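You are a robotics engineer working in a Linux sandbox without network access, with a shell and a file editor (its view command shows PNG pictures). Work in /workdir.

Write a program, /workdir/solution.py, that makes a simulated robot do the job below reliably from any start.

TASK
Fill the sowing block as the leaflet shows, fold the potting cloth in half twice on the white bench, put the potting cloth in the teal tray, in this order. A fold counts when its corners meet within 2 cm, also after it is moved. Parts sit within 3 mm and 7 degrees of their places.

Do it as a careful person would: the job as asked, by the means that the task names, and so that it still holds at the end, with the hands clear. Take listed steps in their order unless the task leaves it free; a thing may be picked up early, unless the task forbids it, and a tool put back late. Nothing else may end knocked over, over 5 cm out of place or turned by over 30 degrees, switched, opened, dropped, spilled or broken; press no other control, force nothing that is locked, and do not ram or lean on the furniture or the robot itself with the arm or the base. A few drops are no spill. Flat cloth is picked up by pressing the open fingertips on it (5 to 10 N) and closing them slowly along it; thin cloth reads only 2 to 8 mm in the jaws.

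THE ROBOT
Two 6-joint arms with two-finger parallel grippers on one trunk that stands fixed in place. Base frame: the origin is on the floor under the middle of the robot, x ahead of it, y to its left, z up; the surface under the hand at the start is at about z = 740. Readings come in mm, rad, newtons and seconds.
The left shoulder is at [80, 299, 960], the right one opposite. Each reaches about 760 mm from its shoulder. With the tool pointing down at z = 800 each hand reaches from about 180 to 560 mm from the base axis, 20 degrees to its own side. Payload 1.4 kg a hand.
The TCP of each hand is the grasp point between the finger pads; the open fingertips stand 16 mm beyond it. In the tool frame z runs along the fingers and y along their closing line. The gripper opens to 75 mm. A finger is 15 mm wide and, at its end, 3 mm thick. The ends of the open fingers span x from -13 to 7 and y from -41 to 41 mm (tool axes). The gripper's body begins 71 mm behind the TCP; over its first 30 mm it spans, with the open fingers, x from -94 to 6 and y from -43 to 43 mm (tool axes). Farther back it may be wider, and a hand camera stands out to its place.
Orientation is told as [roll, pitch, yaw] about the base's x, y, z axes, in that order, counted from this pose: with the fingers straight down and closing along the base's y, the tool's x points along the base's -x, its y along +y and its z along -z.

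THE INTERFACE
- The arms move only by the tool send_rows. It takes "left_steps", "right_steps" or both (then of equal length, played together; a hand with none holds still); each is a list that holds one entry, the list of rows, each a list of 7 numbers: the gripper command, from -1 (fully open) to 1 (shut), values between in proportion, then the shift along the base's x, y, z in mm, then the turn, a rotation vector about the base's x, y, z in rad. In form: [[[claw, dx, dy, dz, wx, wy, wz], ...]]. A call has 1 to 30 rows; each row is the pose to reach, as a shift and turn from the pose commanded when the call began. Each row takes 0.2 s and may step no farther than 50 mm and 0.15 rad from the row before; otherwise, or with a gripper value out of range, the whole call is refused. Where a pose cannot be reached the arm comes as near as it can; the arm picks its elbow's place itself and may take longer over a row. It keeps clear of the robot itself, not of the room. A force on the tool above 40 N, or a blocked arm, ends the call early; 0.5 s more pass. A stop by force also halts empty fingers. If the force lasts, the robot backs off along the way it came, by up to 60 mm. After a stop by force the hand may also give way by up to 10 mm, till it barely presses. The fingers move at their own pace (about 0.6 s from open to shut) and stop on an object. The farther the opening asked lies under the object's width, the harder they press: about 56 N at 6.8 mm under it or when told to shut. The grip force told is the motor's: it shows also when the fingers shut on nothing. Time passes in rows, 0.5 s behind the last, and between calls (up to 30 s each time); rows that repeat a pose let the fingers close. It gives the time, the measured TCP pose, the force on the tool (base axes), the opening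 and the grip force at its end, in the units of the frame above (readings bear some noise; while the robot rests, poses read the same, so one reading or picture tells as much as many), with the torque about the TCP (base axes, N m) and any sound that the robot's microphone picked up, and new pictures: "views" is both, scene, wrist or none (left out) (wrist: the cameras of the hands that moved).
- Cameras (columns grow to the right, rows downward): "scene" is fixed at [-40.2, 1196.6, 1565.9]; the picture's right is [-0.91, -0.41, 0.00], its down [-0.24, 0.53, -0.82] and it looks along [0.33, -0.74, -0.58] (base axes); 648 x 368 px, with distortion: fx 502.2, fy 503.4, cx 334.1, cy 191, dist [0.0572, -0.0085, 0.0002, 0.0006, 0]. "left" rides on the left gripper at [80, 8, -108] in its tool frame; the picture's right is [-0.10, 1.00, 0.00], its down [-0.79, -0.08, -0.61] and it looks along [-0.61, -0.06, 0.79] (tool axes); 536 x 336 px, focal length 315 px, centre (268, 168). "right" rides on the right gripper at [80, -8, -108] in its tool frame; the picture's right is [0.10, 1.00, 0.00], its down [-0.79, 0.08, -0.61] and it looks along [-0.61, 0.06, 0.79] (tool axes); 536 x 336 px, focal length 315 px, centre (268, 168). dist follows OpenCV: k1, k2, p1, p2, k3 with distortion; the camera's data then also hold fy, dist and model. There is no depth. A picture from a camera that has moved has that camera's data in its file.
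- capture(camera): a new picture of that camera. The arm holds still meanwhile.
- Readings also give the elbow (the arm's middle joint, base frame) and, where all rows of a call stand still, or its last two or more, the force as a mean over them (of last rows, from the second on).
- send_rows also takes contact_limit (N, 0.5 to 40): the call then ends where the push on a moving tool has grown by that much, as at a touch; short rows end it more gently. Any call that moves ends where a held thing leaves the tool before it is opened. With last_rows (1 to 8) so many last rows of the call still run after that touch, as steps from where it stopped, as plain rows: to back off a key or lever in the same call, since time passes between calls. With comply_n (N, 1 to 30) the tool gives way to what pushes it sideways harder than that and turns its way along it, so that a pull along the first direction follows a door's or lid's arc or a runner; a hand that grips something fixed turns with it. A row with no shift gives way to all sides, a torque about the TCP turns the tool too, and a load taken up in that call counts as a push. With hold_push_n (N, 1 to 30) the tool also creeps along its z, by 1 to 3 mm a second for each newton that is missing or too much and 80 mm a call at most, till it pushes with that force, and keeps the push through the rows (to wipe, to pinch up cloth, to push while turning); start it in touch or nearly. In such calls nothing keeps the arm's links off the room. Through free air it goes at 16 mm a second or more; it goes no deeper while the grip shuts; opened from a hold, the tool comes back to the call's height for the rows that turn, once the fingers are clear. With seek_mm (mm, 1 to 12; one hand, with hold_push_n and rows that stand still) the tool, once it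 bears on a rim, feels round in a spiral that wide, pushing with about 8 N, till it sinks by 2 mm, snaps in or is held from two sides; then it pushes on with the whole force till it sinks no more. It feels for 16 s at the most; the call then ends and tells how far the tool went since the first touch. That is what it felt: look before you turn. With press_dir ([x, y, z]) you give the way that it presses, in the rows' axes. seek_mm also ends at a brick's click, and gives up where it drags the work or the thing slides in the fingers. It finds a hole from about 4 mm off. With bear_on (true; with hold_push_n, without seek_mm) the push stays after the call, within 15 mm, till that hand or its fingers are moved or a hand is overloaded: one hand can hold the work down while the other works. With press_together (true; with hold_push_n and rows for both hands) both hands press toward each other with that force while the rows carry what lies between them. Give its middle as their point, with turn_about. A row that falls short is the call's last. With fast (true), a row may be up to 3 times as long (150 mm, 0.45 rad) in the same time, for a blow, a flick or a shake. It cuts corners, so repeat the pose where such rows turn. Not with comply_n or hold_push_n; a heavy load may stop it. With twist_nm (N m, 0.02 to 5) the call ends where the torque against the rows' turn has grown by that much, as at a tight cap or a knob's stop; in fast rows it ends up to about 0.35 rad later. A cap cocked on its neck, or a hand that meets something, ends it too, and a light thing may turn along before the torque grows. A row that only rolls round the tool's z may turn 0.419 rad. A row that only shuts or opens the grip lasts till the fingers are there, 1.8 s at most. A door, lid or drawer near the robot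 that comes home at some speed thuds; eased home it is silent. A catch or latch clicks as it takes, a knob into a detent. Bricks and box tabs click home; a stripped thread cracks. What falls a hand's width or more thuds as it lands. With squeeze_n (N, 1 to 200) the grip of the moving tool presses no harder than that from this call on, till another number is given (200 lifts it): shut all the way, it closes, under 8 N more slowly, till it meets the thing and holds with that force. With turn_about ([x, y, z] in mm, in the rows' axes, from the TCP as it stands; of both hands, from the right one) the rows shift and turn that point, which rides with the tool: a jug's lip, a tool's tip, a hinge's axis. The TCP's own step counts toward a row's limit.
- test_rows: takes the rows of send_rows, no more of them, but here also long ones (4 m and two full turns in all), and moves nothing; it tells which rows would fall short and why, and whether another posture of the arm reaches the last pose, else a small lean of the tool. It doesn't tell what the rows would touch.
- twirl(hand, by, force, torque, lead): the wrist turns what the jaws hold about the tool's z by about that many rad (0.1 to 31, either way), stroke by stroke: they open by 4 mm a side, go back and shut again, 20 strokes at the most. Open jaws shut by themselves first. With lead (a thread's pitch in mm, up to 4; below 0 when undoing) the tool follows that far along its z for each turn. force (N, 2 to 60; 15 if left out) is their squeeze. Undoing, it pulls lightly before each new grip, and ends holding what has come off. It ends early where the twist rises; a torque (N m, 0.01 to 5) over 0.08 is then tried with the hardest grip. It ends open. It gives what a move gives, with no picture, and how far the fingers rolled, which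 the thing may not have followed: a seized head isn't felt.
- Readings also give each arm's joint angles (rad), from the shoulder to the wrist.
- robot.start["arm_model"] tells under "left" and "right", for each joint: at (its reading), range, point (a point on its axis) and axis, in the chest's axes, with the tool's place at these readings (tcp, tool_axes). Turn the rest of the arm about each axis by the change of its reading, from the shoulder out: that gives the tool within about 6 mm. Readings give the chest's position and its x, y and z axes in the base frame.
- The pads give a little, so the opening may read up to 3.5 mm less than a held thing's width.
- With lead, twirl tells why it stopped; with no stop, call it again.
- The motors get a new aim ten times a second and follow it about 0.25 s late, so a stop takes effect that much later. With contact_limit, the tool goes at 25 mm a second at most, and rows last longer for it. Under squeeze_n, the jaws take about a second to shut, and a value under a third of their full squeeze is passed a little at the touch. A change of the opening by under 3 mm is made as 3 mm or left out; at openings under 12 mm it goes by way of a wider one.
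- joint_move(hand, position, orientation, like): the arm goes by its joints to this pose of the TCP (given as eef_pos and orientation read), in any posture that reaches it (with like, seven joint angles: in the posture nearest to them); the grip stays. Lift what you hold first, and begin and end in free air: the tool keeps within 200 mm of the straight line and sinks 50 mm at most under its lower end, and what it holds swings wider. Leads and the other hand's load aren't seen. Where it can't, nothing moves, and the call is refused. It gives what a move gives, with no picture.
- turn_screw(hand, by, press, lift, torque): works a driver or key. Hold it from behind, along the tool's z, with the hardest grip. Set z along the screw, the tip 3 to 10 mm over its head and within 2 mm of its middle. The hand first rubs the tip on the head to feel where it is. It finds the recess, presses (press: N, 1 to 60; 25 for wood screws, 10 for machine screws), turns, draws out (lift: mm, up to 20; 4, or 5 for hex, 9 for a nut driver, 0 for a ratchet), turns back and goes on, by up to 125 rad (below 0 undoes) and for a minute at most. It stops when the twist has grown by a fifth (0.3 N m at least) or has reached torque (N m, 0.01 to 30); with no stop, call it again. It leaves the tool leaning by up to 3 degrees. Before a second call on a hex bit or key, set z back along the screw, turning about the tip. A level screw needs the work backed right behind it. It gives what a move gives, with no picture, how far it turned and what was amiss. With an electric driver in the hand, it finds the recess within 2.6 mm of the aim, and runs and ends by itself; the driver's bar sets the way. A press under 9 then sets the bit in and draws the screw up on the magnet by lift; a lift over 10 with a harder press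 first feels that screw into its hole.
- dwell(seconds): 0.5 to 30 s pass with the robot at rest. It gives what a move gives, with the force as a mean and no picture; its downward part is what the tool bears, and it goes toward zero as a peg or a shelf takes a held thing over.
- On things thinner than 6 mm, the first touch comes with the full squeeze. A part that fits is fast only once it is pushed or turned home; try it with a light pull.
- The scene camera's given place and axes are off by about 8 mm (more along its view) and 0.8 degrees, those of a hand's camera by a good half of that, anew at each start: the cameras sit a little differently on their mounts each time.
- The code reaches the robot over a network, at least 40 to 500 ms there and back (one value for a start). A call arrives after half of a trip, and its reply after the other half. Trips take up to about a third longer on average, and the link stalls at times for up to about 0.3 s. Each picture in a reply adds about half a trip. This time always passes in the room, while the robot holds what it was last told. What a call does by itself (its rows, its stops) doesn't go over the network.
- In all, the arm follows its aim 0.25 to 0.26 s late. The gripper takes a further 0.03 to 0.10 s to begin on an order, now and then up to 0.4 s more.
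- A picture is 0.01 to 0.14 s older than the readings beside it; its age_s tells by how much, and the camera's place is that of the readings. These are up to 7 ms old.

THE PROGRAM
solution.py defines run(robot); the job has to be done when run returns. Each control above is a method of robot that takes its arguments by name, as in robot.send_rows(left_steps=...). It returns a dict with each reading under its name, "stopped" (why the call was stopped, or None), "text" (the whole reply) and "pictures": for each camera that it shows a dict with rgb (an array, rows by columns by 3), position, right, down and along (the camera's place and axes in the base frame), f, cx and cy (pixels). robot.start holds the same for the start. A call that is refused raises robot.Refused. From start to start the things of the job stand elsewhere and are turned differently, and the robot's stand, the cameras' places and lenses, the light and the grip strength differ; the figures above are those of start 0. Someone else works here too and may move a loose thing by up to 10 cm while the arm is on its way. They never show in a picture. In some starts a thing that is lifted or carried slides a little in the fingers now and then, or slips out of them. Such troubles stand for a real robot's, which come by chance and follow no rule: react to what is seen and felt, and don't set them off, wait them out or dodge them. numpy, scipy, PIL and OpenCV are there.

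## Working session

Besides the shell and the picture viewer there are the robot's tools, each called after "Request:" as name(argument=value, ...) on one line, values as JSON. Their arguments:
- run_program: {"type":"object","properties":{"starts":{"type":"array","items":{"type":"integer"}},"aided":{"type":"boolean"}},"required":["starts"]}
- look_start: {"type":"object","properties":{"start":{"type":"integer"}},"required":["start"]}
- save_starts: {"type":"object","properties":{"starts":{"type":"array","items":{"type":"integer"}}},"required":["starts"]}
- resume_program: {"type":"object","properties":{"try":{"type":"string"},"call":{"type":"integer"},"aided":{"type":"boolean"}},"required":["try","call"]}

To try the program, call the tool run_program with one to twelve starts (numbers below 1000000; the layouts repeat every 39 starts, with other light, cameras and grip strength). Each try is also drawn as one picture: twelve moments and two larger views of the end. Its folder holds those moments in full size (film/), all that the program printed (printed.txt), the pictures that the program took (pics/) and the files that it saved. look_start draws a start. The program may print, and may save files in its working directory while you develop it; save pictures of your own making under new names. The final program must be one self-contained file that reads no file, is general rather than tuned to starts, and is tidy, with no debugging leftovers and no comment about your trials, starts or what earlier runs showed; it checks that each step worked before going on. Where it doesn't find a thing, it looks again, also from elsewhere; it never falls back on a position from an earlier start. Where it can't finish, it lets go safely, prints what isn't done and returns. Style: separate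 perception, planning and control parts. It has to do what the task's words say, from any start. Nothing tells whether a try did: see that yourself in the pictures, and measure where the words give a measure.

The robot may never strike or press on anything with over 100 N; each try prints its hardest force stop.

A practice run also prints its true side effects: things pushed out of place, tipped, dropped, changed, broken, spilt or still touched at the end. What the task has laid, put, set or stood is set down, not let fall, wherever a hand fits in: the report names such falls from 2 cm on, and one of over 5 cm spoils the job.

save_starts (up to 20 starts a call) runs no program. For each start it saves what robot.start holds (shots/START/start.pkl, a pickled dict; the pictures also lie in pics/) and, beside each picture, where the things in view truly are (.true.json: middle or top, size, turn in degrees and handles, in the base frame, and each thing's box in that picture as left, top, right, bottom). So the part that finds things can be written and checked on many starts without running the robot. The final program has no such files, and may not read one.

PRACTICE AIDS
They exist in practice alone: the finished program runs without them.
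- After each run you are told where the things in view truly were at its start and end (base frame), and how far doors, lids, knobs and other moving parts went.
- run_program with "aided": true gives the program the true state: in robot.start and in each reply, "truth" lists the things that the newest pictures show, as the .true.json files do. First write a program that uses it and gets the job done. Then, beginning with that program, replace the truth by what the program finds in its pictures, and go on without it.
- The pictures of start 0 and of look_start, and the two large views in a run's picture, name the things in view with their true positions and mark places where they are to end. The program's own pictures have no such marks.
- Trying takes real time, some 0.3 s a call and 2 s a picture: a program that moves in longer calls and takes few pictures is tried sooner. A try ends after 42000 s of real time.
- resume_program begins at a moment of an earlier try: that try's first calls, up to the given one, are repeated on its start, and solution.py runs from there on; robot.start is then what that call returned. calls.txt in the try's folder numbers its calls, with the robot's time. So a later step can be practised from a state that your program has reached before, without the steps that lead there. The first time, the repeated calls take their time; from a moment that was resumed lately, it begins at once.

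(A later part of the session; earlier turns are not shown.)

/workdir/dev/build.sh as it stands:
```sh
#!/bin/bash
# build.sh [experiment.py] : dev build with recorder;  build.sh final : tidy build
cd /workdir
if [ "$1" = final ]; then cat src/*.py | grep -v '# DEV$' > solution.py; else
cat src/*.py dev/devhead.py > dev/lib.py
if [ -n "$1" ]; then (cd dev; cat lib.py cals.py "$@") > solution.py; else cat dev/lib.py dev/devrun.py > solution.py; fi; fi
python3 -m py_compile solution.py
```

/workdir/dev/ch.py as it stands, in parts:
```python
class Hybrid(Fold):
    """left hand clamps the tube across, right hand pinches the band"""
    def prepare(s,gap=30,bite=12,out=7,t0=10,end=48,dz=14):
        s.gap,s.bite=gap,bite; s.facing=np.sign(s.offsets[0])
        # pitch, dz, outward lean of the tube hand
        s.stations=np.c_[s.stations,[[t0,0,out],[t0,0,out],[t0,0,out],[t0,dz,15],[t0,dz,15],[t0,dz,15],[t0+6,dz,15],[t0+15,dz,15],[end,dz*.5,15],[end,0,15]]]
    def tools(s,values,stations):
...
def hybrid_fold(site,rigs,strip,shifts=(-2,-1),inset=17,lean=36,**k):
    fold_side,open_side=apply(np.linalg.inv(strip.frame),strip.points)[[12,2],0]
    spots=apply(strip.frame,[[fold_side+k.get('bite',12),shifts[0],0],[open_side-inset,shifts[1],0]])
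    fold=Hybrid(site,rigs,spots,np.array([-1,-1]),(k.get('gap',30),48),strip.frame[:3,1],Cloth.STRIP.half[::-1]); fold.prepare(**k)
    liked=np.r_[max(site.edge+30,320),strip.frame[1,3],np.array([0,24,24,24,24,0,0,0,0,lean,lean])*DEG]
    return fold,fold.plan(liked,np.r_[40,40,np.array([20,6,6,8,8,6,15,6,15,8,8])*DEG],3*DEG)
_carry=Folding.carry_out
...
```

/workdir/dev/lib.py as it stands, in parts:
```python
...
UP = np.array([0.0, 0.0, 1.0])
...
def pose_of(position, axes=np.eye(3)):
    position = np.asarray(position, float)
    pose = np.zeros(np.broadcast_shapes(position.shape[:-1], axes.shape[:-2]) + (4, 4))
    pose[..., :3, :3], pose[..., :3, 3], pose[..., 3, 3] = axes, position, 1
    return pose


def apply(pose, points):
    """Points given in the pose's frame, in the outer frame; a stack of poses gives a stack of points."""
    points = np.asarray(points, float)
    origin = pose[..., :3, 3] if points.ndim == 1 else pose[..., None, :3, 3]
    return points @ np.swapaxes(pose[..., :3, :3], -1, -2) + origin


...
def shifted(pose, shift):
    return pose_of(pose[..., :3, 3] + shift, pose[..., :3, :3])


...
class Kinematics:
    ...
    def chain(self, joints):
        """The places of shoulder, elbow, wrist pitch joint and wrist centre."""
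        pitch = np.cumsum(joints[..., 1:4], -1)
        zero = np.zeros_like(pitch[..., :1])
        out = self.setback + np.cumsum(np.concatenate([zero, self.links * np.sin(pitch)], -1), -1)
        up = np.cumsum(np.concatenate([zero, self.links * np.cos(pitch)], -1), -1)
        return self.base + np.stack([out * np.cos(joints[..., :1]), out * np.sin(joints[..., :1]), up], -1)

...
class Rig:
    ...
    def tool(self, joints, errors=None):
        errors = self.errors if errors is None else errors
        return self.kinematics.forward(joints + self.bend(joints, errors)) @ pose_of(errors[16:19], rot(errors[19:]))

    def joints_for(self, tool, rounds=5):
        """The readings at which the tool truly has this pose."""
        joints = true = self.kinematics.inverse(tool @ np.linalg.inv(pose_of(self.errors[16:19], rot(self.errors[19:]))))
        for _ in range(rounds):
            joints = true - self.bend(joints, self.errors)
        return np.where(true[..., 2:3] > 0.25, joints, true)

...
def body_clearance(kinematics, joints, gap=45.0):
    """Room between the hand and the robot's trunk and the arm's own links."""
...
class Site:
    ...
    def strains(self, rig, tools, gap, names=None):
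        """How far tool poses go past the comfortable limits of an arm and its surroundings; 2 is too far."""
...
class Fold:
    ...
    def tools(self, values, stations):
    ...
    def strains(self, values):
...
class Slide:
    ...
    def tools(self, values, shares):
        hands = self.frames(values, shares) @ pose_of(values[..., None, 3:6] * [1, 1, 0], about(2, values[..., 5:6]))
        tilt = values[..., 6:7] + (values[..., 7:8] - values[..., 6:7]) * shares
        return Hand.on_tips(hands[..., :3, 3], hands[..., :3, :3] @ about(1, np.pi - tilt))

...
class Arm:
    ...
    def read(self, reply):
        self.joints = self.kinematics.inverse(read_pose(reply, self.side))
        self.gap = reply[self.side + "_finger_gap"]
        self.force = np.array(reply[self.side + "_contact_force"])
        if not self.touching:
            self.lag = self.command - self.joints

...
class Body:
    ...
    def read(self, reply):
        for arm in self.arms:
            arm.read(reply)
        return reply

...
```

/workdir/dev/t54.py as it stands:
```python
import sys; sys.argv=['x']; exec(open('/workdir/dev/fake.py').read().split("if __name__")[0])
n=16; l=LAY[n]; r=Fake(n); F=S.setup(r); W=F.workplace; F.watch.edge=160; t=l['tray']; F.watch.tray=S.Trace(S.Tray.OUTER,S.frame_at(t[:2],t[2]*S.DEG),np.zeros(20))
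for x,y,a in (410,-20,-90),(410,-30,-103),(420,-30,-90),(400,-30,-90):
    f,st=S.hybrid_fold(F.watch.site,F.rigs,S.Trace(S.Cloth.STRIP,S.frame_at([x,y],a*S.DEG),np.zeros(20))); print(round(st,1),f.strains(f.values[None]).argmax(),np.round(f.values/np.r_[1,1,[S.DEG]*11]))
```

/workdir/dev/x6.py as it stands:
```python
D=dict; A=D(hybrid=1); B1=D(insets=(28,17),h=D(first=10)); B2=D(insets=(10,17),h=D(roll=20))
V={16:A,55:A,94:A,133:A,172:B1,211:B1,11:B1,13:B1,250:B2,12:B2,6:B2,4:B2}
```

```bash
cd /workdir; cat src/00_head.py src/10_things.py src/28_seecloth.py src/40_plan.py
```

```text
"""Fill the sowing block, fold the potting cloth twice and put it in the teal tray.

Lengths are in mm and angles in rad. Poses are 4x4 matrices, in the base frame unless said otherwise.
The file runs from geometry and the models of the things through perception, planning and control to the job.
"""
import itertools
from dataclasses import dataclass

import cv2
import numpy as np
from scipy.optimize import least_squares
from scipy.spatial.transform import Rotation

DEG = np.pi / 180
UP = np.array([0.0, 0.0, 1.0])


class Failure(Exception):
    """A step that did not work."""


# ======================================================================================================
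# Geometry
# ======================================================================================================

def rot(vector):
    return Rotation.from_rotvec(vector).as_matrix()


def rotvec(matrix):
    return Rotation.from_matrix(matrix).as_rotvec()


def unit(vectors):
    return vectors / np.maximum(np.linalg.norm(vectors, axis=-1, keepdims=True), 1e-9)


def wrap(angle):
    return (angle + np.pi) % (2 * np.pi) - np.pi


def heading(vector):
    return np.arctan2(vector[..., 1], vector[..., 0])


def grid_of(*axes):
    """All combinations of the values on the axes, one to a row."""
    return np.stack(np.meshgrid(*axes, indexing="ij"), -1).reshape(-1, len(axes)).astype(float)


def about(axis, angles):
    """Turns about a coordinate axis, for one angle or an array of them."""
    i, j = (axis + 1) % 3, (axis + 2) % 3
    turns = np.zeros(np.shape(angles) + (3, 3))
    turns[..., axis, axis] = 1
    turns[..., i, i] = turns[..., j, j] = np.cos(angles)
    turns[..., j, i] = np.sin(angles)
    turns[..., i, j] = -np.sin(angles)
    return turns


def pose_of(position, axes=np.eye(3)):
    position = np.asarray(position, float)
    pose = np.zeros(np.broadcast_shapes(position.shape[:-1], axes.shape[:-2]) + (4, 4))
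    pose[..., :3, :3], pose[..., :3, 3], pose[..., 3, 3] = axes, position, 1
    return pose


def apply(pose, points):
    """Points given in the pose's frame, in the outer frame; a stack of poses gives a stack of points."""
    points = np.asarray(points, float)
    origin = pose[..., :3, 3] if points.ndim == 1 else pose[..., None, :3, 3]
    return points @ np.swapaxes(pose[..., :3, :3], -1, -2) + origin


def nudged(pose, twist):
    """The pose shifted by twist[:3] and turned about its own origin by twist[3:], in outer axes."""
    return pose_of(pose[..., :3, 3] + twist[..., :3], rot(twist[..., 3:]) @ pose[..., :3, :3])


def twist_between(start, end):
    turn = end[..., :3, :3] @ np.swapaxes(start[..., :3, :3], -1, -2)
    return np.concatenate([end[..., :3, 3] - start[..., :3, 3], rotvec(turn)], -1)


def shifted(pose, shift):
    return pose_of(pose[..., :3, 3] + shift, pose[..., :3, :3])


def tool_pose(position, yaw=0.0, tilt=0.0, lean=0.0):
    """Fingers down and closing across the yaw; tilt points them ahead, lean to the left."""
    return pose_of(position, about(2, yaw) @ about(0, lean) @ about(1, np.pi - np.asarray(tilt)))


def poses_between(start, end, step, turn=0.11):
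    """Evenly spaced poses after start up to end."""
    twist = twist_between(start, end)
    size = np.linalg.norm(twist.reshape(-1, 2, 3), axis=2) / [step, turn]
    return np.array([nudged(start, twist * share) for share in np.linspace(0, 1, int(size.max()) + 2)[1:]])


class Kinematics:
    """An arm as heading, shoulder, elbow, wrist pitch, wrist swing and roll; works on stacks of poses."""

    LIMITS = np.array([[-2.4, 2.4], [-1.45, 1.95], [0.36, 2.7], [-1.2, 1.72], [-1.45, 1.45], [-1.93, 1.93]])

    def __init__(self, start, side):
        model = start["arm_model"][side]
        points, axes = np.array(model["point"]), np.array(model["axis"])
        wrist = points[5] + axes[5] * ((points[6] - points[5]) @ axes[5])
        self.base = np.array(start["chest position"]) + [points[0, 0], points[0, 1], points[1, 2]]
        self.setback = np.linalg.norm((points[1] - points[0])[:2])
        self.links = np.linalg.norm([points[3] - points[1], points[4] - points[3], wrist - points[4]], axis=1)
        self.hand = np.array(model["tool_axes"]) @ (model["tcp"] - wrist)

    def chain(self, joints):
        """The places of shoulder, elbow, wrist pitch joint and wrist centre."""
        pitch = np.cumsum(joints[..., 1:4], -1)
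        zero = np.zeros_like(pitch[..., :1])
        out = self.setback + np.cumsum(np.concatenate([zero, self.links * np.sin(pitch)], -1), -1)
        up = np.cumsum(np.concatenate([zero, self.links * np.cos(pitch)], -1), -1)
        return self.base + np.stack([out * np.cos(joints[..., :1]), out * np.sin(joints[..., :1]), up], -1)

    def forward(self, joints):
        axes = (about(2, joints[..., 0]) @ about(1, joints[..., 1:4].sum(-1))
                @ about(0, joints[..., 4]) @ about(2, joints[..., 5]))
        return pose_of(self.chain(joints)[..., 3, :] + axes @ self.hand, axes)

    def inverse(self, pose):
        wrist = apply(pose, -self.hand) - self.base
        bearing = heading(wrist)
        axes = about(2, -bearing) @ pose[..., :3, :3]
        pitch = np.arctan2(axes[..., 0, 2], axes[..., 2, 2]) % (2 * np.pi)
        swing = -np.arcsin(np.clip(axes[..., 1, 2], -1, 1))
        roll = np.arctan2(axes[..., 1, 0], axes[..., 1, 1])
        upper, fore, last = self.links
        out = np.hypot(wrist[..., 0], wrist[..., 1]) - self.setback - last * np.sin(pitch)
        up = wrist[..., 2] - last * np.cos(pitch)
        elbow = np.arccos(np.clip((out**2 + up**2 - upper**2 - fore**2) / (2 * upper * fore), -1, 1))
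        shoulder = np.arctan2(out, up) - np.arctan2(fore * np.sin(elbow), upper + fore * np.cos(elbow))
        return np.stack([bearing, shoulder, elbow, pitch - shoulder - elbow, swing, roll], -1)

    def levers(self, joints):
        """How hard the hand's weight turns each joint, in units of a 300 mm lever."""
        pose, chain = self.forward(joints), self.chain(joints)
        arms = apply(pose, [-44.0, 0.0, -130.0])[..., None, :] - chain
        plane = about(2, joints[..., 0])
        swing_axis = (plane @ about(1, joints[..., 1:4].sum(-1)))[..., 0]
        axes = np.stack([plane[..., 1]] * 3 + [swing_axis], -2)
        levers = np.zeros(joints.shape)
        levers[..., 1:5] = (np.cross(arms, -UP) * axes).sum(-1) / 300
        return levers


# ======================================================================================================
# The things: hand, block and parts
# ======================================================================================================

BENCH = 740.0
TRUNK_MIDDLE, TRUNK_HALF = np.array([0.0, 0.0, 827.0]), np.array([160.0, 430.0, 33.0])


def line_points(start, end, step):
    """Points along a line, away from its ends, and its direction at each."""
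    start, end = np.asarray(start, float), np.asarray(end, float)
    count = max(2, int(np.linalg.norm(end - start) / step))
    shares = np.arange(1, count + 1)[:, None] / (count + 1)
    return start + (end - start) * shares, np.tile(unit(end - start), (count, 1))


def box_distance(points, half):
    """Distance from points to a box around the origin; below zero inside."""
    beyond = np.abs(points) - half
    return np.linalg.norm(np.maximum(beyond, 0), axis=-1) + np.minimum(beyond.max(-1), 0)


def joined(pieces):
    return tuple(np.concatenate(column) for column in zip(*pieces))


class Hand:
    """The gripper's shape in the tool frame."""

    OPEN = 75.0
    TIP = 16.0
    FINGER_OUTLINE = np.array([[6.4, 23, -50], [6, 7.2, -11.3], [5.9, 2.4, 16], [5, 0, 16], [-5.2, 0, 16],
                               [-17.2, 0, 2.9], [-40.7, 0, -33]])

    @classmethod
    def outline(cls, gap):
        corners = [(cls.FINGER_OUTLINE + [0, gap / 2, 0]) * [1, side, 1] for side in (1, -1)]
        return joined(line_points(a, b, 2.5) for finger in corners for a, b in zip(finger, finger[1:]))

    @classmethod
    def hulls(cls, gap):
        """Convex pieces that together cover what the hand's own camera sees of it."""
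        tip = [[6, 0, 16], [6, 2.4, 16], [-5.2, 0, 16], [-17.2, 0, 2.9], [6, 7.2, -11.3], [6, 0, -11.3], [-27, 0, -12]]
        root = [[6, 7.2, -11.3], [6, 0, -11.3], [-27, 0, -12], [6.4, 23, -50], [6.4, 24, -70], [6, 0, -70], [-65, 0, -70]]
        plate = grid_of([8, -30], [-70, 70], [-63, -75])
        return [(np.array(piece) + [0, gap / 2, 0]) * [1, side, 1] for piece in (tip, root) for side in (1, -1)] + [plate]

    @classmethod
    def balls(cls, gap):
        """Rows of x, y, z and radius that fill the fingers, the body and the camera."""
        rows = []
        for z in (14.5, 9, 2, -6, -15, -25, -36, -48, -58):
            back = np.interp(z, [-47, -33, -14, 4, 16], [-88, -58, -38, -19, -7])
            radius = np.interp(z, [-50, -11, 16], [23, 7.2, 2.6]) / 2
            for x in np.linspace(back + radius, 6 - radius, int((6 - back) / (4 + radius)) + 1):
                rows += [[x, side * (gap / 2 + radius), z, radius] for side in (1, -1)]
        rows += [[x, y, -77, 15] for x in (-82, -57, -32, -7) for y in (-42, -14, 14, 42)]
        rows += [[x, 0, -122, 9] for x in (0, 18, 36, 54, 72)]
        return np.array(rows + [[90, 0, -122, 24], [-44, 0, -115, 36], [-44, 0, -185, 70]])

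    @classmethod
    def on_tips(cls, tips, axes):
        """Tool poses with the fingers' ends over the given points and their lowest corner at that height."""
        corners = apply(pose_of(np.zeros(3), axes), grid_of([-5.2, 5.9], [-4, 4], [0]))
        return pose_of(tips - axes[..., 2] * cls.TIP - corners[..., 2].min(-1)[..., None] * UP, axes)


class Block:
    """The sowing block. Its frame lies in the middle of its top, with y toward the colour marks."""

    HALF = np.array([128.0, 58.0])
    HEIGHT = 28.0
    TOP = BENCH + HEIGHT
    CHAMFER = 1.2
    HOLE_DEPTH = 18.0
    HOLES = np.array([[x, y, 0.0] for y in (30, -30) for x in (-102, -51, 0, 51, 102)])
    BORES = np.array([24, 24, 24, 24, 24, 38, 32, 28, 31, 26]) / 2
    CORNERS = np.c_[HALF * [[-1, -1], [1, -1], [1, 1], [-1, 1]], np.zeros(4)]

    @classmethod
    def outline(cls, eye):
        """The edges seen from a point: points and directions."""
        pieces = []
        for a, b in zip(cls.CORNERS, np.roll(cls.CORNERS, -1, 0)):
            pieces.append(line_points(a, b, 4))
            if (eye - a) @ np.cross(b - a, UP) > 0:
                pieces.append(line_points(a - cls.HEIGHT * UP, b - cls.HEIGHT * UP, 4))
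        for hole in cls.HOLES[:5]:
            mark = hole + [[-12, 16.5, 0.2], [12, 16.5, 0.2], [12, 25, 0.2], [-12, 25, 0.2]]
            pieces += [line_points(a, b, 3) for a, b in zip(mark, np.roll(mark, -1, 0))]
        turns = about(2, np.arange(32) * np.pi / 16)
        for hole, bore in zip(cls.HOLES, cls.BORES):
            inner = hole + turns[..., 0] * bore - cls.CHAMFER * UP
            covered = ((eye - inner) * turns[..., 0]).sum(1) > (eye - inner)[:, 2]
            pieces.append((np.where(covered[:, None], hole + turns[..., 0] * (bore + cls.CHAMFER), inner), turns[..., 1]))
        return joined(pieces)

    @classmethod
    def hull(cls):
        return np.r_[cls.CORNERS, cls.CORNERS - cls.HEIGHT * UP]

    @classmethod
    def distance(cls, points):
        """Distance from points in the block's frame to its body."""
        return box_distance(points + cls.HEIGHT / 2 * UP, np.r_[cls.HALF, cls.HEIGHT / 2])


class Outline:
    """A level rectangle by half its size, with five stations on each side from +x round to -y; bulges move them outward."""

    def __init__(self, half, bulges=0.0):
        self.half = np.array(half, float)
        self.normals = np.repeat(about(2, np.arange(4) * np.pi / 2)[..., 0], 5, 0)
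        along = np.cross(UP, self.normals) * np.tile([-0.9, -0.45, 0, 0.45, 0.9], 4)[:, None]
        self.points = (self.normals + along) * np.r_[half, 0] + self.normals * np.reshape(bulges, (-1, 1))


class Cloth:
    """The potting cloth with its wavy hem: open, folded once and folded twice. The last fold lies at -x of its frame."""

    TOP = BENCH + 1
    OPEN = Outline([171, 162], [[1, 0, 7, 2, 1], [-5, -12, -8, -7, 0], [1, -10, -6, -6, 2], [-1, -1, 8, 5, 5]])
    STRIP = Outline([84, 162])
    PACKET = Outline([81, 85])


class Tray:
    """The teal tray. Its frame lies on the bench under its middle."""

    INNER = np.array([107.0, 117.0])
    OUTER = Outline(INNER + 4)
    FLOOR, RIM = BENCH + 4, BENCH + 25


def frame_at(position, yaw):
    """A level pose on the open cloth's top."""
    position = np.asarray(position, float)
    return pose_of(np.concatenate([position[..., :2], np.full(position.shape[:-1] + (1,), Cloth.TOP)], -1), about(2, yaw))


def place_of(frame):
    """The x, y and yaw of a level frame."""
    return np.r_[frame[:2, 3], heading(frame[:3, 0])]


# ======================================================================================================
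# Perception: the bench from above, the cloth and the tray
# ======================================================================================================

class Chart:
    """Pictures laid onto a level plane: how much each spot looks like cloth, like the tray and like the bare bench.

    sights are pairs of a view and a mask of its usable pixels. Close and steep rays count most.
    """

    CELL = 2.0
    SPOTS = grid_of(np.arange(120, 860, CELL), np.arange(-720, 360, CELL)).reshape(370, 540, 2)

    def __init__(self, sights, height):
        spots = np.dstack([self.SPOTS, np.full(self.SPOTS.shape[:2], height)])
        total, weight = 0.0, 1e-12
        for view, usable in sights:
            pixels, rays = view.project(spots), view.camera[:3, 3] - spots
            share = (sample(usable, pixels) > 0.99) * (300 / np.linalg.norm(rays, axis=2))**6 * unit(rays)[..., 2]**12
            colours = np.dstack([soft(view.red, 0.05, 0.38), soft(-view.red, 0.1, 0.4),
                                 soft(np.hypot(view.red, view.blue), 0.16, 0.08) * soft(view.light, 0.2, 0.35)])
            total, weight = total + share[..., None] * sample(colours, pixels), weight + share
        self.cloth, self.teal, self.bare = cv2.split((total / weight[..., None]).astype(np.float32))
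        self.seen = (weight > 1e-7).astype(np.float32)

    def at(self, layer, points):
        return sample(layer, ((points[..., :2] - self.SPOTS[0, 0]) / self.CELL)[..., ::-1])

    def largest(self, mask):
        """The places of the mask's largest patch."""
        count, labels, stats, _ = cv2.connectedComponentsWithStats(cv2.morphologyEx(mask.astype(np.uint8), cv2.MORPH_OPEN, np.ones((3, 3))))
        return self.SPOTS[labels == 1 + stats[1:, cv2.CC_STAT_AREA].argmax()] if count > 1 else np.zeros((0, 2))

    def borders(self, layer, points, normals, reach=30):
        """How far out along its normal from each point the layer ends; not a number where that is not seen."""
        steps = np.arange(-reach, reach) + 0.5
        across = np.cross(normals, UP)[:, None, None] * np.array([-4, 0, 4])[:, None, None]
        lines = points[:, None, None] + normals[:, None, None] * steps[:, None] + across
        values, seen = self.at(layer, lines).mean(1), self.at(self.seen, lines).min(1) > 0.99
        first = ((values < 0.5) | ~seen).argmax(1)
        near = np.abs(np.arange(len(steps)) + 0.5 - first[:, None]) < 4
        offsets = first - 4 + (values * near).sum(1) - reach
        return np.where((first >= 4) & (seen | ~near).all(1), offsets, np.nan)

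    def fit(self, layer, outline, frame):
        """Move a level frame till the outline lies on the layer's border."""
        slopes = np.c_[outline.normals[:, :2], np.cross(outline.points, outline.normals)[:, 2] / 100]
        for reach in (50, 40, 30):
            offsets = self.borders(layer, apply(frame, outline.points), outline.normals @ frame[:3, :3].T, reach)
            known = ~np.isnan(offsets)
            step = least_squares(lambda step: np.r_[slopes[known] @ step - offsets[known], step / 20], np.zeros(3), loss="soft_l1", f_scale=2).x
            frame = frame @ pose_of([*step[:2], 0], about(2, step[2] / 100))
        return Trace(outline, frame, offsets - slopes @ step)

    def find(self, layer, outline, edge, yaw=None):
        """The outline fitted to the layer's largest patch on the bench, turned about as given or else as fits best."""
        places = self.largest((layer > 0.7) & (self.SPOTS[..., 0] > edge))
        if len(places) * self.CELL**2 < 6000:
            return None
        middle, _, angle = cv2.minAreaRect(places.astype(np.float32))
        yaws = angle * DEG + np.arange(4) * np.pi / 2
        if yaw is not None:
            yaws = [yaws[np.abs(wrap(yaws - yaw)).argmin()]]
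        return min((self.fit(layer, outline, frame_at(middle, turn)) for turn in yaws), key=lambda trace: trace.misfit)

    def front_edge(self):
        """The x of the bench's front edge, as far as the robot's trunk leaves it in sight."""
        band = np.abs(self.SPOTS[0, :, 1] + 150) < 350
        bare, seen = (layer[:, band].sum(1) for layer in (self.bare, self.seen * (1 - self.teal)))
        gain = np.cumsum(0.35 * seen - bare)[self.SPOTS[:, 0, 0] < 400]
        return max(self.SPOTS[gain.argmax(), 0, 0], TRUNK_HALF[0])


@dataclass
class Trace:
    """An outline where it was seen, with how far the border lies outside each of its stations."""

    outline: Outline
    frame: np.ndarray
    offsets: np.ndarray

    @property
    def seen(self):
        return np.mean(~np.isnan(self.offsets))

    @property
    def misfit(self):
        return np.mean(np.minimum(np.nan_to_num(np.abs(self.offsets), nan=10), 20))

    @property
    def points(self):
        return apply(self.frame, self.outline.points + self.outline.normals * np.nan_to_num(self.offsets)[:, None])


# ======================================================================================================
# Planning: reach, clearance, ways and viewpoints
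# ======================================================================================================

CARRY_HEIGHT = 850.0


def reachable(kinematics, joints):
    return ((joints > kinematics.LIMITS[:, 0]) & (joints < kinematics.LIMITS[:, 1])).all(-1)


def segment_distance(points, start, end):
    span = end - start
    share = np.clip(((points - start) * span).sum(-1) / (span * span).sum(-1), 0, 1)
    return np.linalg.norm(points - start - span * share[..., None], axis=-1)


def body_clearance(kinematics, joints, gap=45.0):
    """Room between the hand and the robot's trunk and the arm's own links."""
    fingers = [[x, side * (gap / 2 + y), z, radius] for side in (1, -1)
               for x, y, z, radius in ((0, 0, 10, 6), (0, 4, -18, 6), (-5, 12, -55, 11), (-9, 8, -80, 15), (-79, 8, -77, 15))]
    balls = np.array([*fingers, [90, 0, -122, 22], [45, 0, -122, 8], [-44, 0, -115, 36]])
    centres = apply(kinematics.forward(joints), balls[:, :3])
    chain = kinematics.chain(joints)[..., None, :]
    trunk = np.linalg.norm(np.maximum(np.abs(centres - TRUNK_MIDDLE) - TRUNK_HALF, 0), axis=-1)
    foot = segment_distance(centres, kinematics.base - 100 * UP, kinematics.base) - 38
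    upper = segment_distance(centres, chain[..., 0, :, :], chain[..., 1, :, :]) - 42
    fore = segment_distance(centres, chain[..., 1, :, :], chain[..., 2, :, :]) - 38
    return (np.minimum.reduce([trunk, foot, upper, fore]) - balls[:, 3]).min(-1)


def arm_balls(kinematics, joints):
    """Centres and radii of balls that cover the forearm, the wrist, the hand and its camera."""
    hand = np.array([[-44, 0, -126, 48], [-79, 30, -85, 22], [-79, -30, -85, 22], [-9, 55, -80, 18], [-9, -55, -80, 18],
                     [90, 0, -122, 22], [45, 0, -122, 10], [-20, 0, -35, 32]])
    chain = kinematics.chain(joints)
    wrist = pose_of(chain[..., 3, :], about(2, joints[..., 0]) @ about(1, joints[..., 1:4].sum(-1)))
    forearm = chain[..., 2:3, :] + np.array([[0], [0.25], [0.5], [0.75], [1]]) * (chain[..., 1:2, :] - chain[..., 2:3, :])
    centres = np.concatenate([apply(kinematics.forward(joints), hand[:, :3]), apply(wrist, [[-55, 0, -10]]), forearm], -2)
    return centres, np.r_[hand[:, 3], 43, 57, 45, 50, 58, 62]


def room_between(one, other):
    """Room between two sets of balls."""
    apart = np.linalg.norm(one[0][..., :, None, :] - other[0][..., None, :, :], axis=-1)
    return (apart - one[1][:, None] - other[1]).min((-1, -2))


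def joint_way(kinematics, start, end, step=40.0):
    """Evenly spaced joint values after start up to end, in steps that one row can take."""
    poses = kinematics.forward(np.linspace(start, end, 13))
    shift = np.linalg.norm(np.diff(poses[:, :3, 3], axis=0), axis=1).max()
    turn = np.linalg.norm(rotvec(poses[1:, :3, :3] @ np.swapaxes(poses[:-1, :3, :3], 1, 2)), axis=1).max()
    return np.linspace(start, end, int(12 * max(shift / step, turn / 0.125)) + 2)[1:]


class Lookouts:
    """Postures of an arm from which its camera looks down on the bench from a safe height."""

    def __init__(self, rig):
        self.rig, kinematics = rig, rig.kinematics
        side = np.sign(kinematics.base[1])
        table = grid_of(np.arange(220, 541, 53), side * np.arange(-40, 641, 68), (895, 940, 985, 1030),
                        np.arange(-120, 121, 20) * DEG, np.arange(-22, 45, 11) * DEG)
        joints = kinematics.inverse(tool_pose(table[:, :3], table[:, 3], table[:, 4]))
        joints = joints[reachable(kinematics, joints) & (joints[:, 2] > 0.5)]
        self.joints = joints[body_clearance(kinematics, joints) > 35]

    def sight(self, points, gap, postures=None, load=(), steep=0.55):
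        """For each posture and point: 1 if seen from close by, less from afar or at a slant, 0 if hidden."""
        lens, cameras = self.rig.lens, self.rig.tool(self.joints if postures is None else postures) @ self.rig.mount
        seen = sample(lens.free_of(self.rig.mount, [*Hand.hulls(gap), *load], 18), lens.project(cameras, points))
        rays = cameras[:, None, :3, 3] - points
        distance = np.linalg.norm(rays, axis=2)
        behind_trunk = (points[:, 0] + rays[..., 0] * (860 - points[:, 2]) / rays[..., 2]) < 178
        for hull in load:
            seen *= apply(cameras @ np.linalg.inv(self.rig.mount), hull)[..., 2:].min(1) > CARRY_HEIGHT - 6
        return seen * ~behind_trunk * soft(distance, 800, 330) * soft(rays[..., 2] / distance, 0.3, steep)

    def covering(self, points, gap, count, taken=(), load=(), steep=0.55):
        """Postures that together show the points best, each unlike the others and those taken before."""
        sight, need, chosen = self.sight(points, gap, load=load, steep=steep), np.ones(len(points)), list(taken)
        for _ in range(count):
            novelty = np.ones(len(sight))
            for joints in chosen:
                novelty *= 1 - 0.7 * np.exp(-((self.joints - joints)**2).sum(1))
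            best = (sight @ need * novelty).argmax()
            need *= 1 - 0.65 * sight[best]
            chosen.append(self.joints[best])
        return chosen[len(taken):]

    def near(self, points, gap, joints, load=()):
        """The given posture if it shows the points well, or else a similar one that does."""
        postures = np.r_[[joints], self.joints]
        apart = np.linalg.norm((postures - joints) * [2, 1.5, 1, 1, 1.5, 0.7], axis=1)
        rating = self.sight(points, gap, postures, load).mean(1) - 0.2 * apart - 0.15 * (apart > 0)
        return postures[rating.argmax()]

    def spread(self, points, gap, count, taken):
        """Postures that show nearly all of the points and lie far apart in the joints."""
        sight = self.sight(points, gap).mean(1)
        pool, chosen = self.joints[sight > 0.72 * sight.max()], list(taken)
        for _ in range(count):
            apart = np.linalg.norm((pool[:, None] - np.array(chosen)) * [1.5, 1.5, 1, 1, 1.5, 0.7], axis=2)
            chosen.append(pool[apart.min(1).argmax()])
        return chosen[len(taken):]


def shortest_tour(start, stops):
    stops, tour = list(stops), [start]
    while stops:
        tour.append(stops.pop(int(np.argmin([np.abs(stop - tour[-1]).max() for stop in stops]))))
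    return tour[1:]


def high_way(kinematics, start, end, load=(), other=None):
    """Joint values from one raised posture to another, bowed to keep hand and load up and off the other arm's balls."""
    way, balls = joint_way(kinematics, start, end), np.array([*Hand.balls(40), *([*point, 0] for hull in load for point in hull)])
    bow = np.sin(np.linspace(0, np.pi, len(way) + 1)[1:, None])
    best = (-np.inf, way)
    for aside, back, out in itertools.product((0, 0.15, 0.35), (0, 0.1, 0.2, 0.35), (0, 0.25, 0.5)):
        trial = way + bow * [aside * np.sign(kinematics.base[1]), -back, 0, -out, 0, 0]
        height = (apply(kinematics.forward(trial), balls[:, :3])[..., 2] - balls[:, 3]).min(1)
        room = min(height.min() - min(CARRY_HEIGHT, height[0], height[-1]) + 2, body_clearance(kinematics, trial).min() - 20, 0)
        if other is not None:
            apart = room_between(arm_balls(kinematics, trial), other)
            room = min(room, apart.min() - min(30, apart[0], apart[-1]) + 2)
        if room > best[0]:
            best = (room, trial)
        if room == 0:
            break
    stops = np.r_[[start], best[1]]
    return np.concatenate([joint_way(kinematics, a, b, 48) for a, b in zip(stops, stops[1:])])
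```

```bash
cd /workdir; sed -i 's/def prepare(s,gap=30,bite=12,out=7,t0=10,end=48,dz=14)/def prepare(s,gap=30,bite=12,out=7,t0=10,end=36,dz=14)/' dev/ch.py; dev/build.sh cw.py ch.py x6.py; cat dev/fake.py | head -40; python dev/t54.py
```

```text
"""dry run of solution.py with a perfect robot and an ideal cloth"""
import sys,os,numpy as np,pickle; sys.path.insert(0,'/workdir'); from common import *
LAY=pickle.load(open('/workdir/dev/layouts.pkl','rb')); os.makedirs('/tmp/fk',exist_ok=True); os.chdir('/tmp/fk')
import solution as S
class Fake:
    Refused=ValueError
    def __init__(s,n):
        s.start=dict(load(n)); s.T=truth(n); s.start['truth']=list(s.T.values()); s.t=0
        s.P={a:S.read_pose(s.start,a) for a in ('left','right')}; s.g={a:75. for a in s.P}; s.k={a:S.Kinematics(s.start,a) for a in s.P}; s.wr=999
    def reply(s):
        r=dict(stopped=None,text='',time_s=s.t,truth=list(s.T.values()),pictures={})
        for a,P in s.P.items(): r.update({a+'_eef_pos':P[:3,3].tolist(),a+'_orientation':Rot.from_matrix(P[:3,:3]@S.about(1,-np.pi)).as_euler('xyz').tolist(),a+'_finger_gap':max(s.g[a],2.),a+'_contact_force':[0,0,0]})
        return r
    def send_rows(s,**k):
        ways={}
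        for a in s.P:
            if a+'_steps' in k:
                rows=np.array(k[a+'_steps'][0]); d=np.diff(np.r_[np.zeros((1,6)),rows[:,1:]],axis=0); R=Rot.from_rotvec(np.r_[np.zeros((1,3)),rows[:,4:]])
                assert np.linalg.norm(d[:,:3],axis=1).max()<=50.01 and (R[1:]*R[:-1].inv()).magnitude().max()<=.1501,('step',a,np.linalg.norm(d[:,:3],axis=1).max(),(R[1:]*R[:-1].inv()).magnitude().max())
                ways[a]=S.nudged(s.P[a],rows[:,1:]); s.P[a]=ways[a][-1]; s.g[a]=(1-rows[-1,0])*37.5; n=len(rows)
        d=S.room_between(*[S.arm_balls(s.k[a],s.k[a].inverse(ways.get(a,s.P[a][None]))) for a in s.P]); s.wr=min(s.wr,d.min()); d.min()<10 and print("CLOSE",S._CLOCK[0],d.argmin(),n,round(d.min()),end=" |")
        s.t+=n*.2+.5; return s.reply()
    def dwell(s,seconds): s.t+=seconds; return s.reply()
    def test_rows(s,**k): return dict(text='fine')
    def capture(s,camera): return dict(pictures={camera:s.start['pictures'][camera]})
if __name__=='__main__':
    tr=lambda o,f:S.Trace(o,f,np.zeros(20)); um=S.Watch.unmoved
    S.Watch.find_cloth=lambda s,o,f:(s.look_over(S.apply(f,o.points),1),tr(o,f))[1]; S.Watch.find_tray=lambda s,v=():None; S.Watch.unmoved=lambda *a:True
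    S.say=lambda *a: print(*a,end=' |') if str(a[0]).strip().startswith(('haul','slide','STOP')[:int(os.environ.get('K',3))]) else None
    for n in map(int,sys.argv[1:]):
        l=LAY[n%39]; C=l['C']; c=C.mean(0); t=l['tray'] or [c[0],c[1]-320,-90]
        def survey(s): s.edge=max(160,l['edge']); s.tray=tr(S.Tray.OUTER,S.frame_at(t[:2],t[2]*S.DEG)); return tr(S.Cloth.OPEN,S.frame_at(c,S.heading(C[0]+C[3]-C[1]-C[2])-np.pi/2))
        S.Watch.survey=survey; S._CLOCK[:]=0,0; r=S.Recorder(Fake(n)); W=S.Workplace(r); W.block=S.pose_of([*l['block'][:2],768],S.about(2,l['block'][2]*S.DEG)); print(n,np.round(t),end=' ')
        try: S.Folding(W).run()
        except S.Failure as e: print('FAIL',e,end='')
        print(round(S._CLOCK[1]))
4.2 151 [380. -76.  30.  24.  22.  24.  21.  -0.  -0.  -0.  26.  36.  36.]
3.9 151 [381. -97.  29.  24.  19.  24.  18.  -0.   0.   0.  24.  36.  35.]
4.3 151 [380. -73.  29.  24.  24.  24.  23.   0.   0.   0.  26.  36.  36.]
4.0 151 [381. -78.  32.  24.  20.  24.  18.   0.   0.  -0.  26.  36.  36.]
```

```bash
cd /workdir; cat >> dev/t54.py <<'E'
v=f.values.copy(); v[:3]=[330,-30,0]; v[-2:]=36*S.DEG; v[7:11]=0
st=f.strains(v[None])[0]; print(np.round(st[:153].reshape(17,9),1)[-7:]); print(np.round(st[153:306].reshape(17,9),1).max(0), st[306:].max())
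T=f.tools(v,f.stations)[0]; print(np.round(T[-1],2)); print(np.round(F.rigs[0].joints_for(T),2))
E
python dev/t54.py
```

```text
4.2 151 [380. -76.  30.  24.  22.  24.  21.  -0.  -0.  -0.  26.  36.  36.]
3.9 151 [381. -97.  29.  24.  19.  24.  18.  -0.   0.   0.  24.  36.  35.]
4.3 151 [380. -73.  29.  24.  24.  24.  23.   0.   0.   0.  26.  36.  36.]
4.0 151 [381. -78.  32.  24.  20.  24.  18.   0.   0.  -0.  26.  36.  36.]
[[0.  0.  7.  1.1 0.  0.  4.3 0.  0. ]
 [0.  0.  0.  0.  0.  0.  0.  0.  0. ]
 [0.  0.  0.  0.  0.  0.  0.  0.  0. ]
 [0.  0.  0.  0.  0.  0.  0.  0.  0. ]
 [0.  0.  0.  0.  0.  0.  0.  0.  0. ]
 [0.  0.  0.  0.  0.  0.  0.  4.  0. ]
 [0.  0.  0.  0.  0.  0.  0.  9.  0. ]]
[ 0.   0.   7.   9.3  0.   0.  11.   0.   0. ] 0.08168094781103541
[[ -0.81   0.15   0.57 320.92]
 [  0.     0.97  -0.26  43.64]
 [ -0.59  -0.21  -0.78 765.81]
 [  0.     0.     0.     1.  ]]
[[-0.49  0.51  1.4   1.04  0.05 -0.54]
 [-0.57  0.68  1.39  0.87  0.03 -0.62]
 [-0.58  0.77  1.44  0.73  0.03 -0.62]
 [-0.52  0.46  1.13  1.28  0.17 -0.57]
 [-0.42  1.13  0.    1.75  0.17 -0.41]
 [-0.42  1.19  0.    1.69  0.17 -0.41]
 [-0.42  0.89  0.67  1.22  0.15 -0.46]
 [-0.5   0.54  1.32  0.79  0.06 -0.5 ]
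 [-0.74  0.37  2.15 -0.02 -0.17 -0.64]
 [-0.79  0.42  2.22 -0.13 -0.2  -0.68]]
```

```bash
cd /workdir; cat >> dev/ch.py <<'E'
def leaving(tool):
    back = tool @ pose_of([0, 0, -35])
    return np.stack([back, shifted(back, 85 * UP+(back[...,0,3:4]<380)*np.array([45,0,0]))], -3)
E
sed -i 's/out=7,t0=10,end=36,dz=14/out=7,t0=14,end=40,dz=14/; s/\[t0,dz,15\],\[t0,dz,15\],\[t0,dz,15\],\[t0+6,dz,15\],\[t0+15,dz,15\]/[t0,dz,15],[t0+8,dz,15],[t0+8,dz,15],[t0+10,dz,15],[t0+15,dz,15]/' dev/ch.py; dev/build.sh cw.py ch.py x6.py; python dev/t54.py | head -4
```

```text
3.9 151 [367. -22.   7.  24.  25.  24.  25.   0.   0.   0.  16.  36.  36.]
3.9 151 [367. -22.   7.  24.  25.  24.  25.   0.   0.   0.  16.  36.  36.]
3.9 151 [367. -22.   7.  24.  24.  24.  24.   0.   0.   0.  16.  36.  36.]
3.9 151 [367. -22.   7.  24.  25.  24.  25.   0.  -0.   0.  16.  36.  36.]
```

```bash
cd /workdir; cat >> dev/t54.py <<'E'
v=f.values; T=f.tools(v,f.stations)[0]; L=S.leaving(T[-1]); k=F.rigs[0].kinematics; J=F.rigs[0].joints_for(np.r_[T[-1:],L]); print(S.body_clearance(k,J,30), np.round(J,2), np.round(L[:,:3,3])); print(np.round(k.chain(J[-1])), np.round(S.apply(L[-1],[90,0,-122])))
E
python dev/t54.py | tail -8
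```

```text
[21.05 -1.54 50.32] [[-0.76  0.46  2.19 -0.17 -0.29 -0.72]
 [-0.8   0.3   2.26 -0.08 -0.32 -0.75]
 [-0.69  0.14  2.    0.31 -0.25 -0.67]] [[326.  57. 791.]
 [371.  57. 876.]]
[[  75.  287.  960.]
 [ 104.  263. 1221.]
 [ 267.  128. 1084.]
 [ 303.   98. 1027.]] [224.  71. 909.]
```

```bash
cd /workdir; python - <<'E'
s=open('dev/ch.py').read()
s=s.replace("    back = tool @ pose_of([0, 0, -35])\n","    back = tool @ pose_of(np.where(tool[...,0,0:1]<-.6,10,35)*-UP)\n")
open('dev/ch.py','w').write(s)
E
dev/build.sh cw.py ch.py x6.py; python dev/t54.py | head -4
```

```text
1.5 151 [362. -24.   7.  24.  25.  24.  25.   0.   0.   0.  15.  36.  36.]
1.5 151 [362. -24.   7.  24.  25.  24.  25.   0.   0.   0.  15.  36.  36.]
1.5 151 [362. -24.   7.  24.  24.  24.  24.   0.  -0.   0.  15.  36.  36.]
1.5 151 [362. -24.   7.  24.  24.  24.  24.   0.   0.   0.  15.  36.  36.]
```

```bash
cd /workdir; sed -i 's/return fold,fold.plan(liked,np.r_\[40,40,np.array(\[20,6,6,8,8,6,15,6,15,8,8\])\*DEG\],3\*DEG)/return fold,fold.plan(liked,np.r_[40,40,np.array([20,6,6,8,8,6,15,6,15,8,8])*DEG],3*DEG)-.8/' dev/ch.py; dev/build.sh cw.py ch.py x6.py; python dev/t54.py | head -4
```

```text
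0.7 151 [362. -24.   7.  24.  25.  24.  25.   0.   0.   0.  15.  36.  36.]
0.7 151 [362. -24.   7.  24.  25.  24.  25.   0.   0.   0.  15.  36.  36.]
0.7 151 [362. -24.   7.  24.  24.  24.  24.   0.  -0.   0.  15.  36.  36.]
0.7 151 [362. -24.   7.  24.  24.  24.  24.   0.   0.   0.  15.  36.  36.]
```

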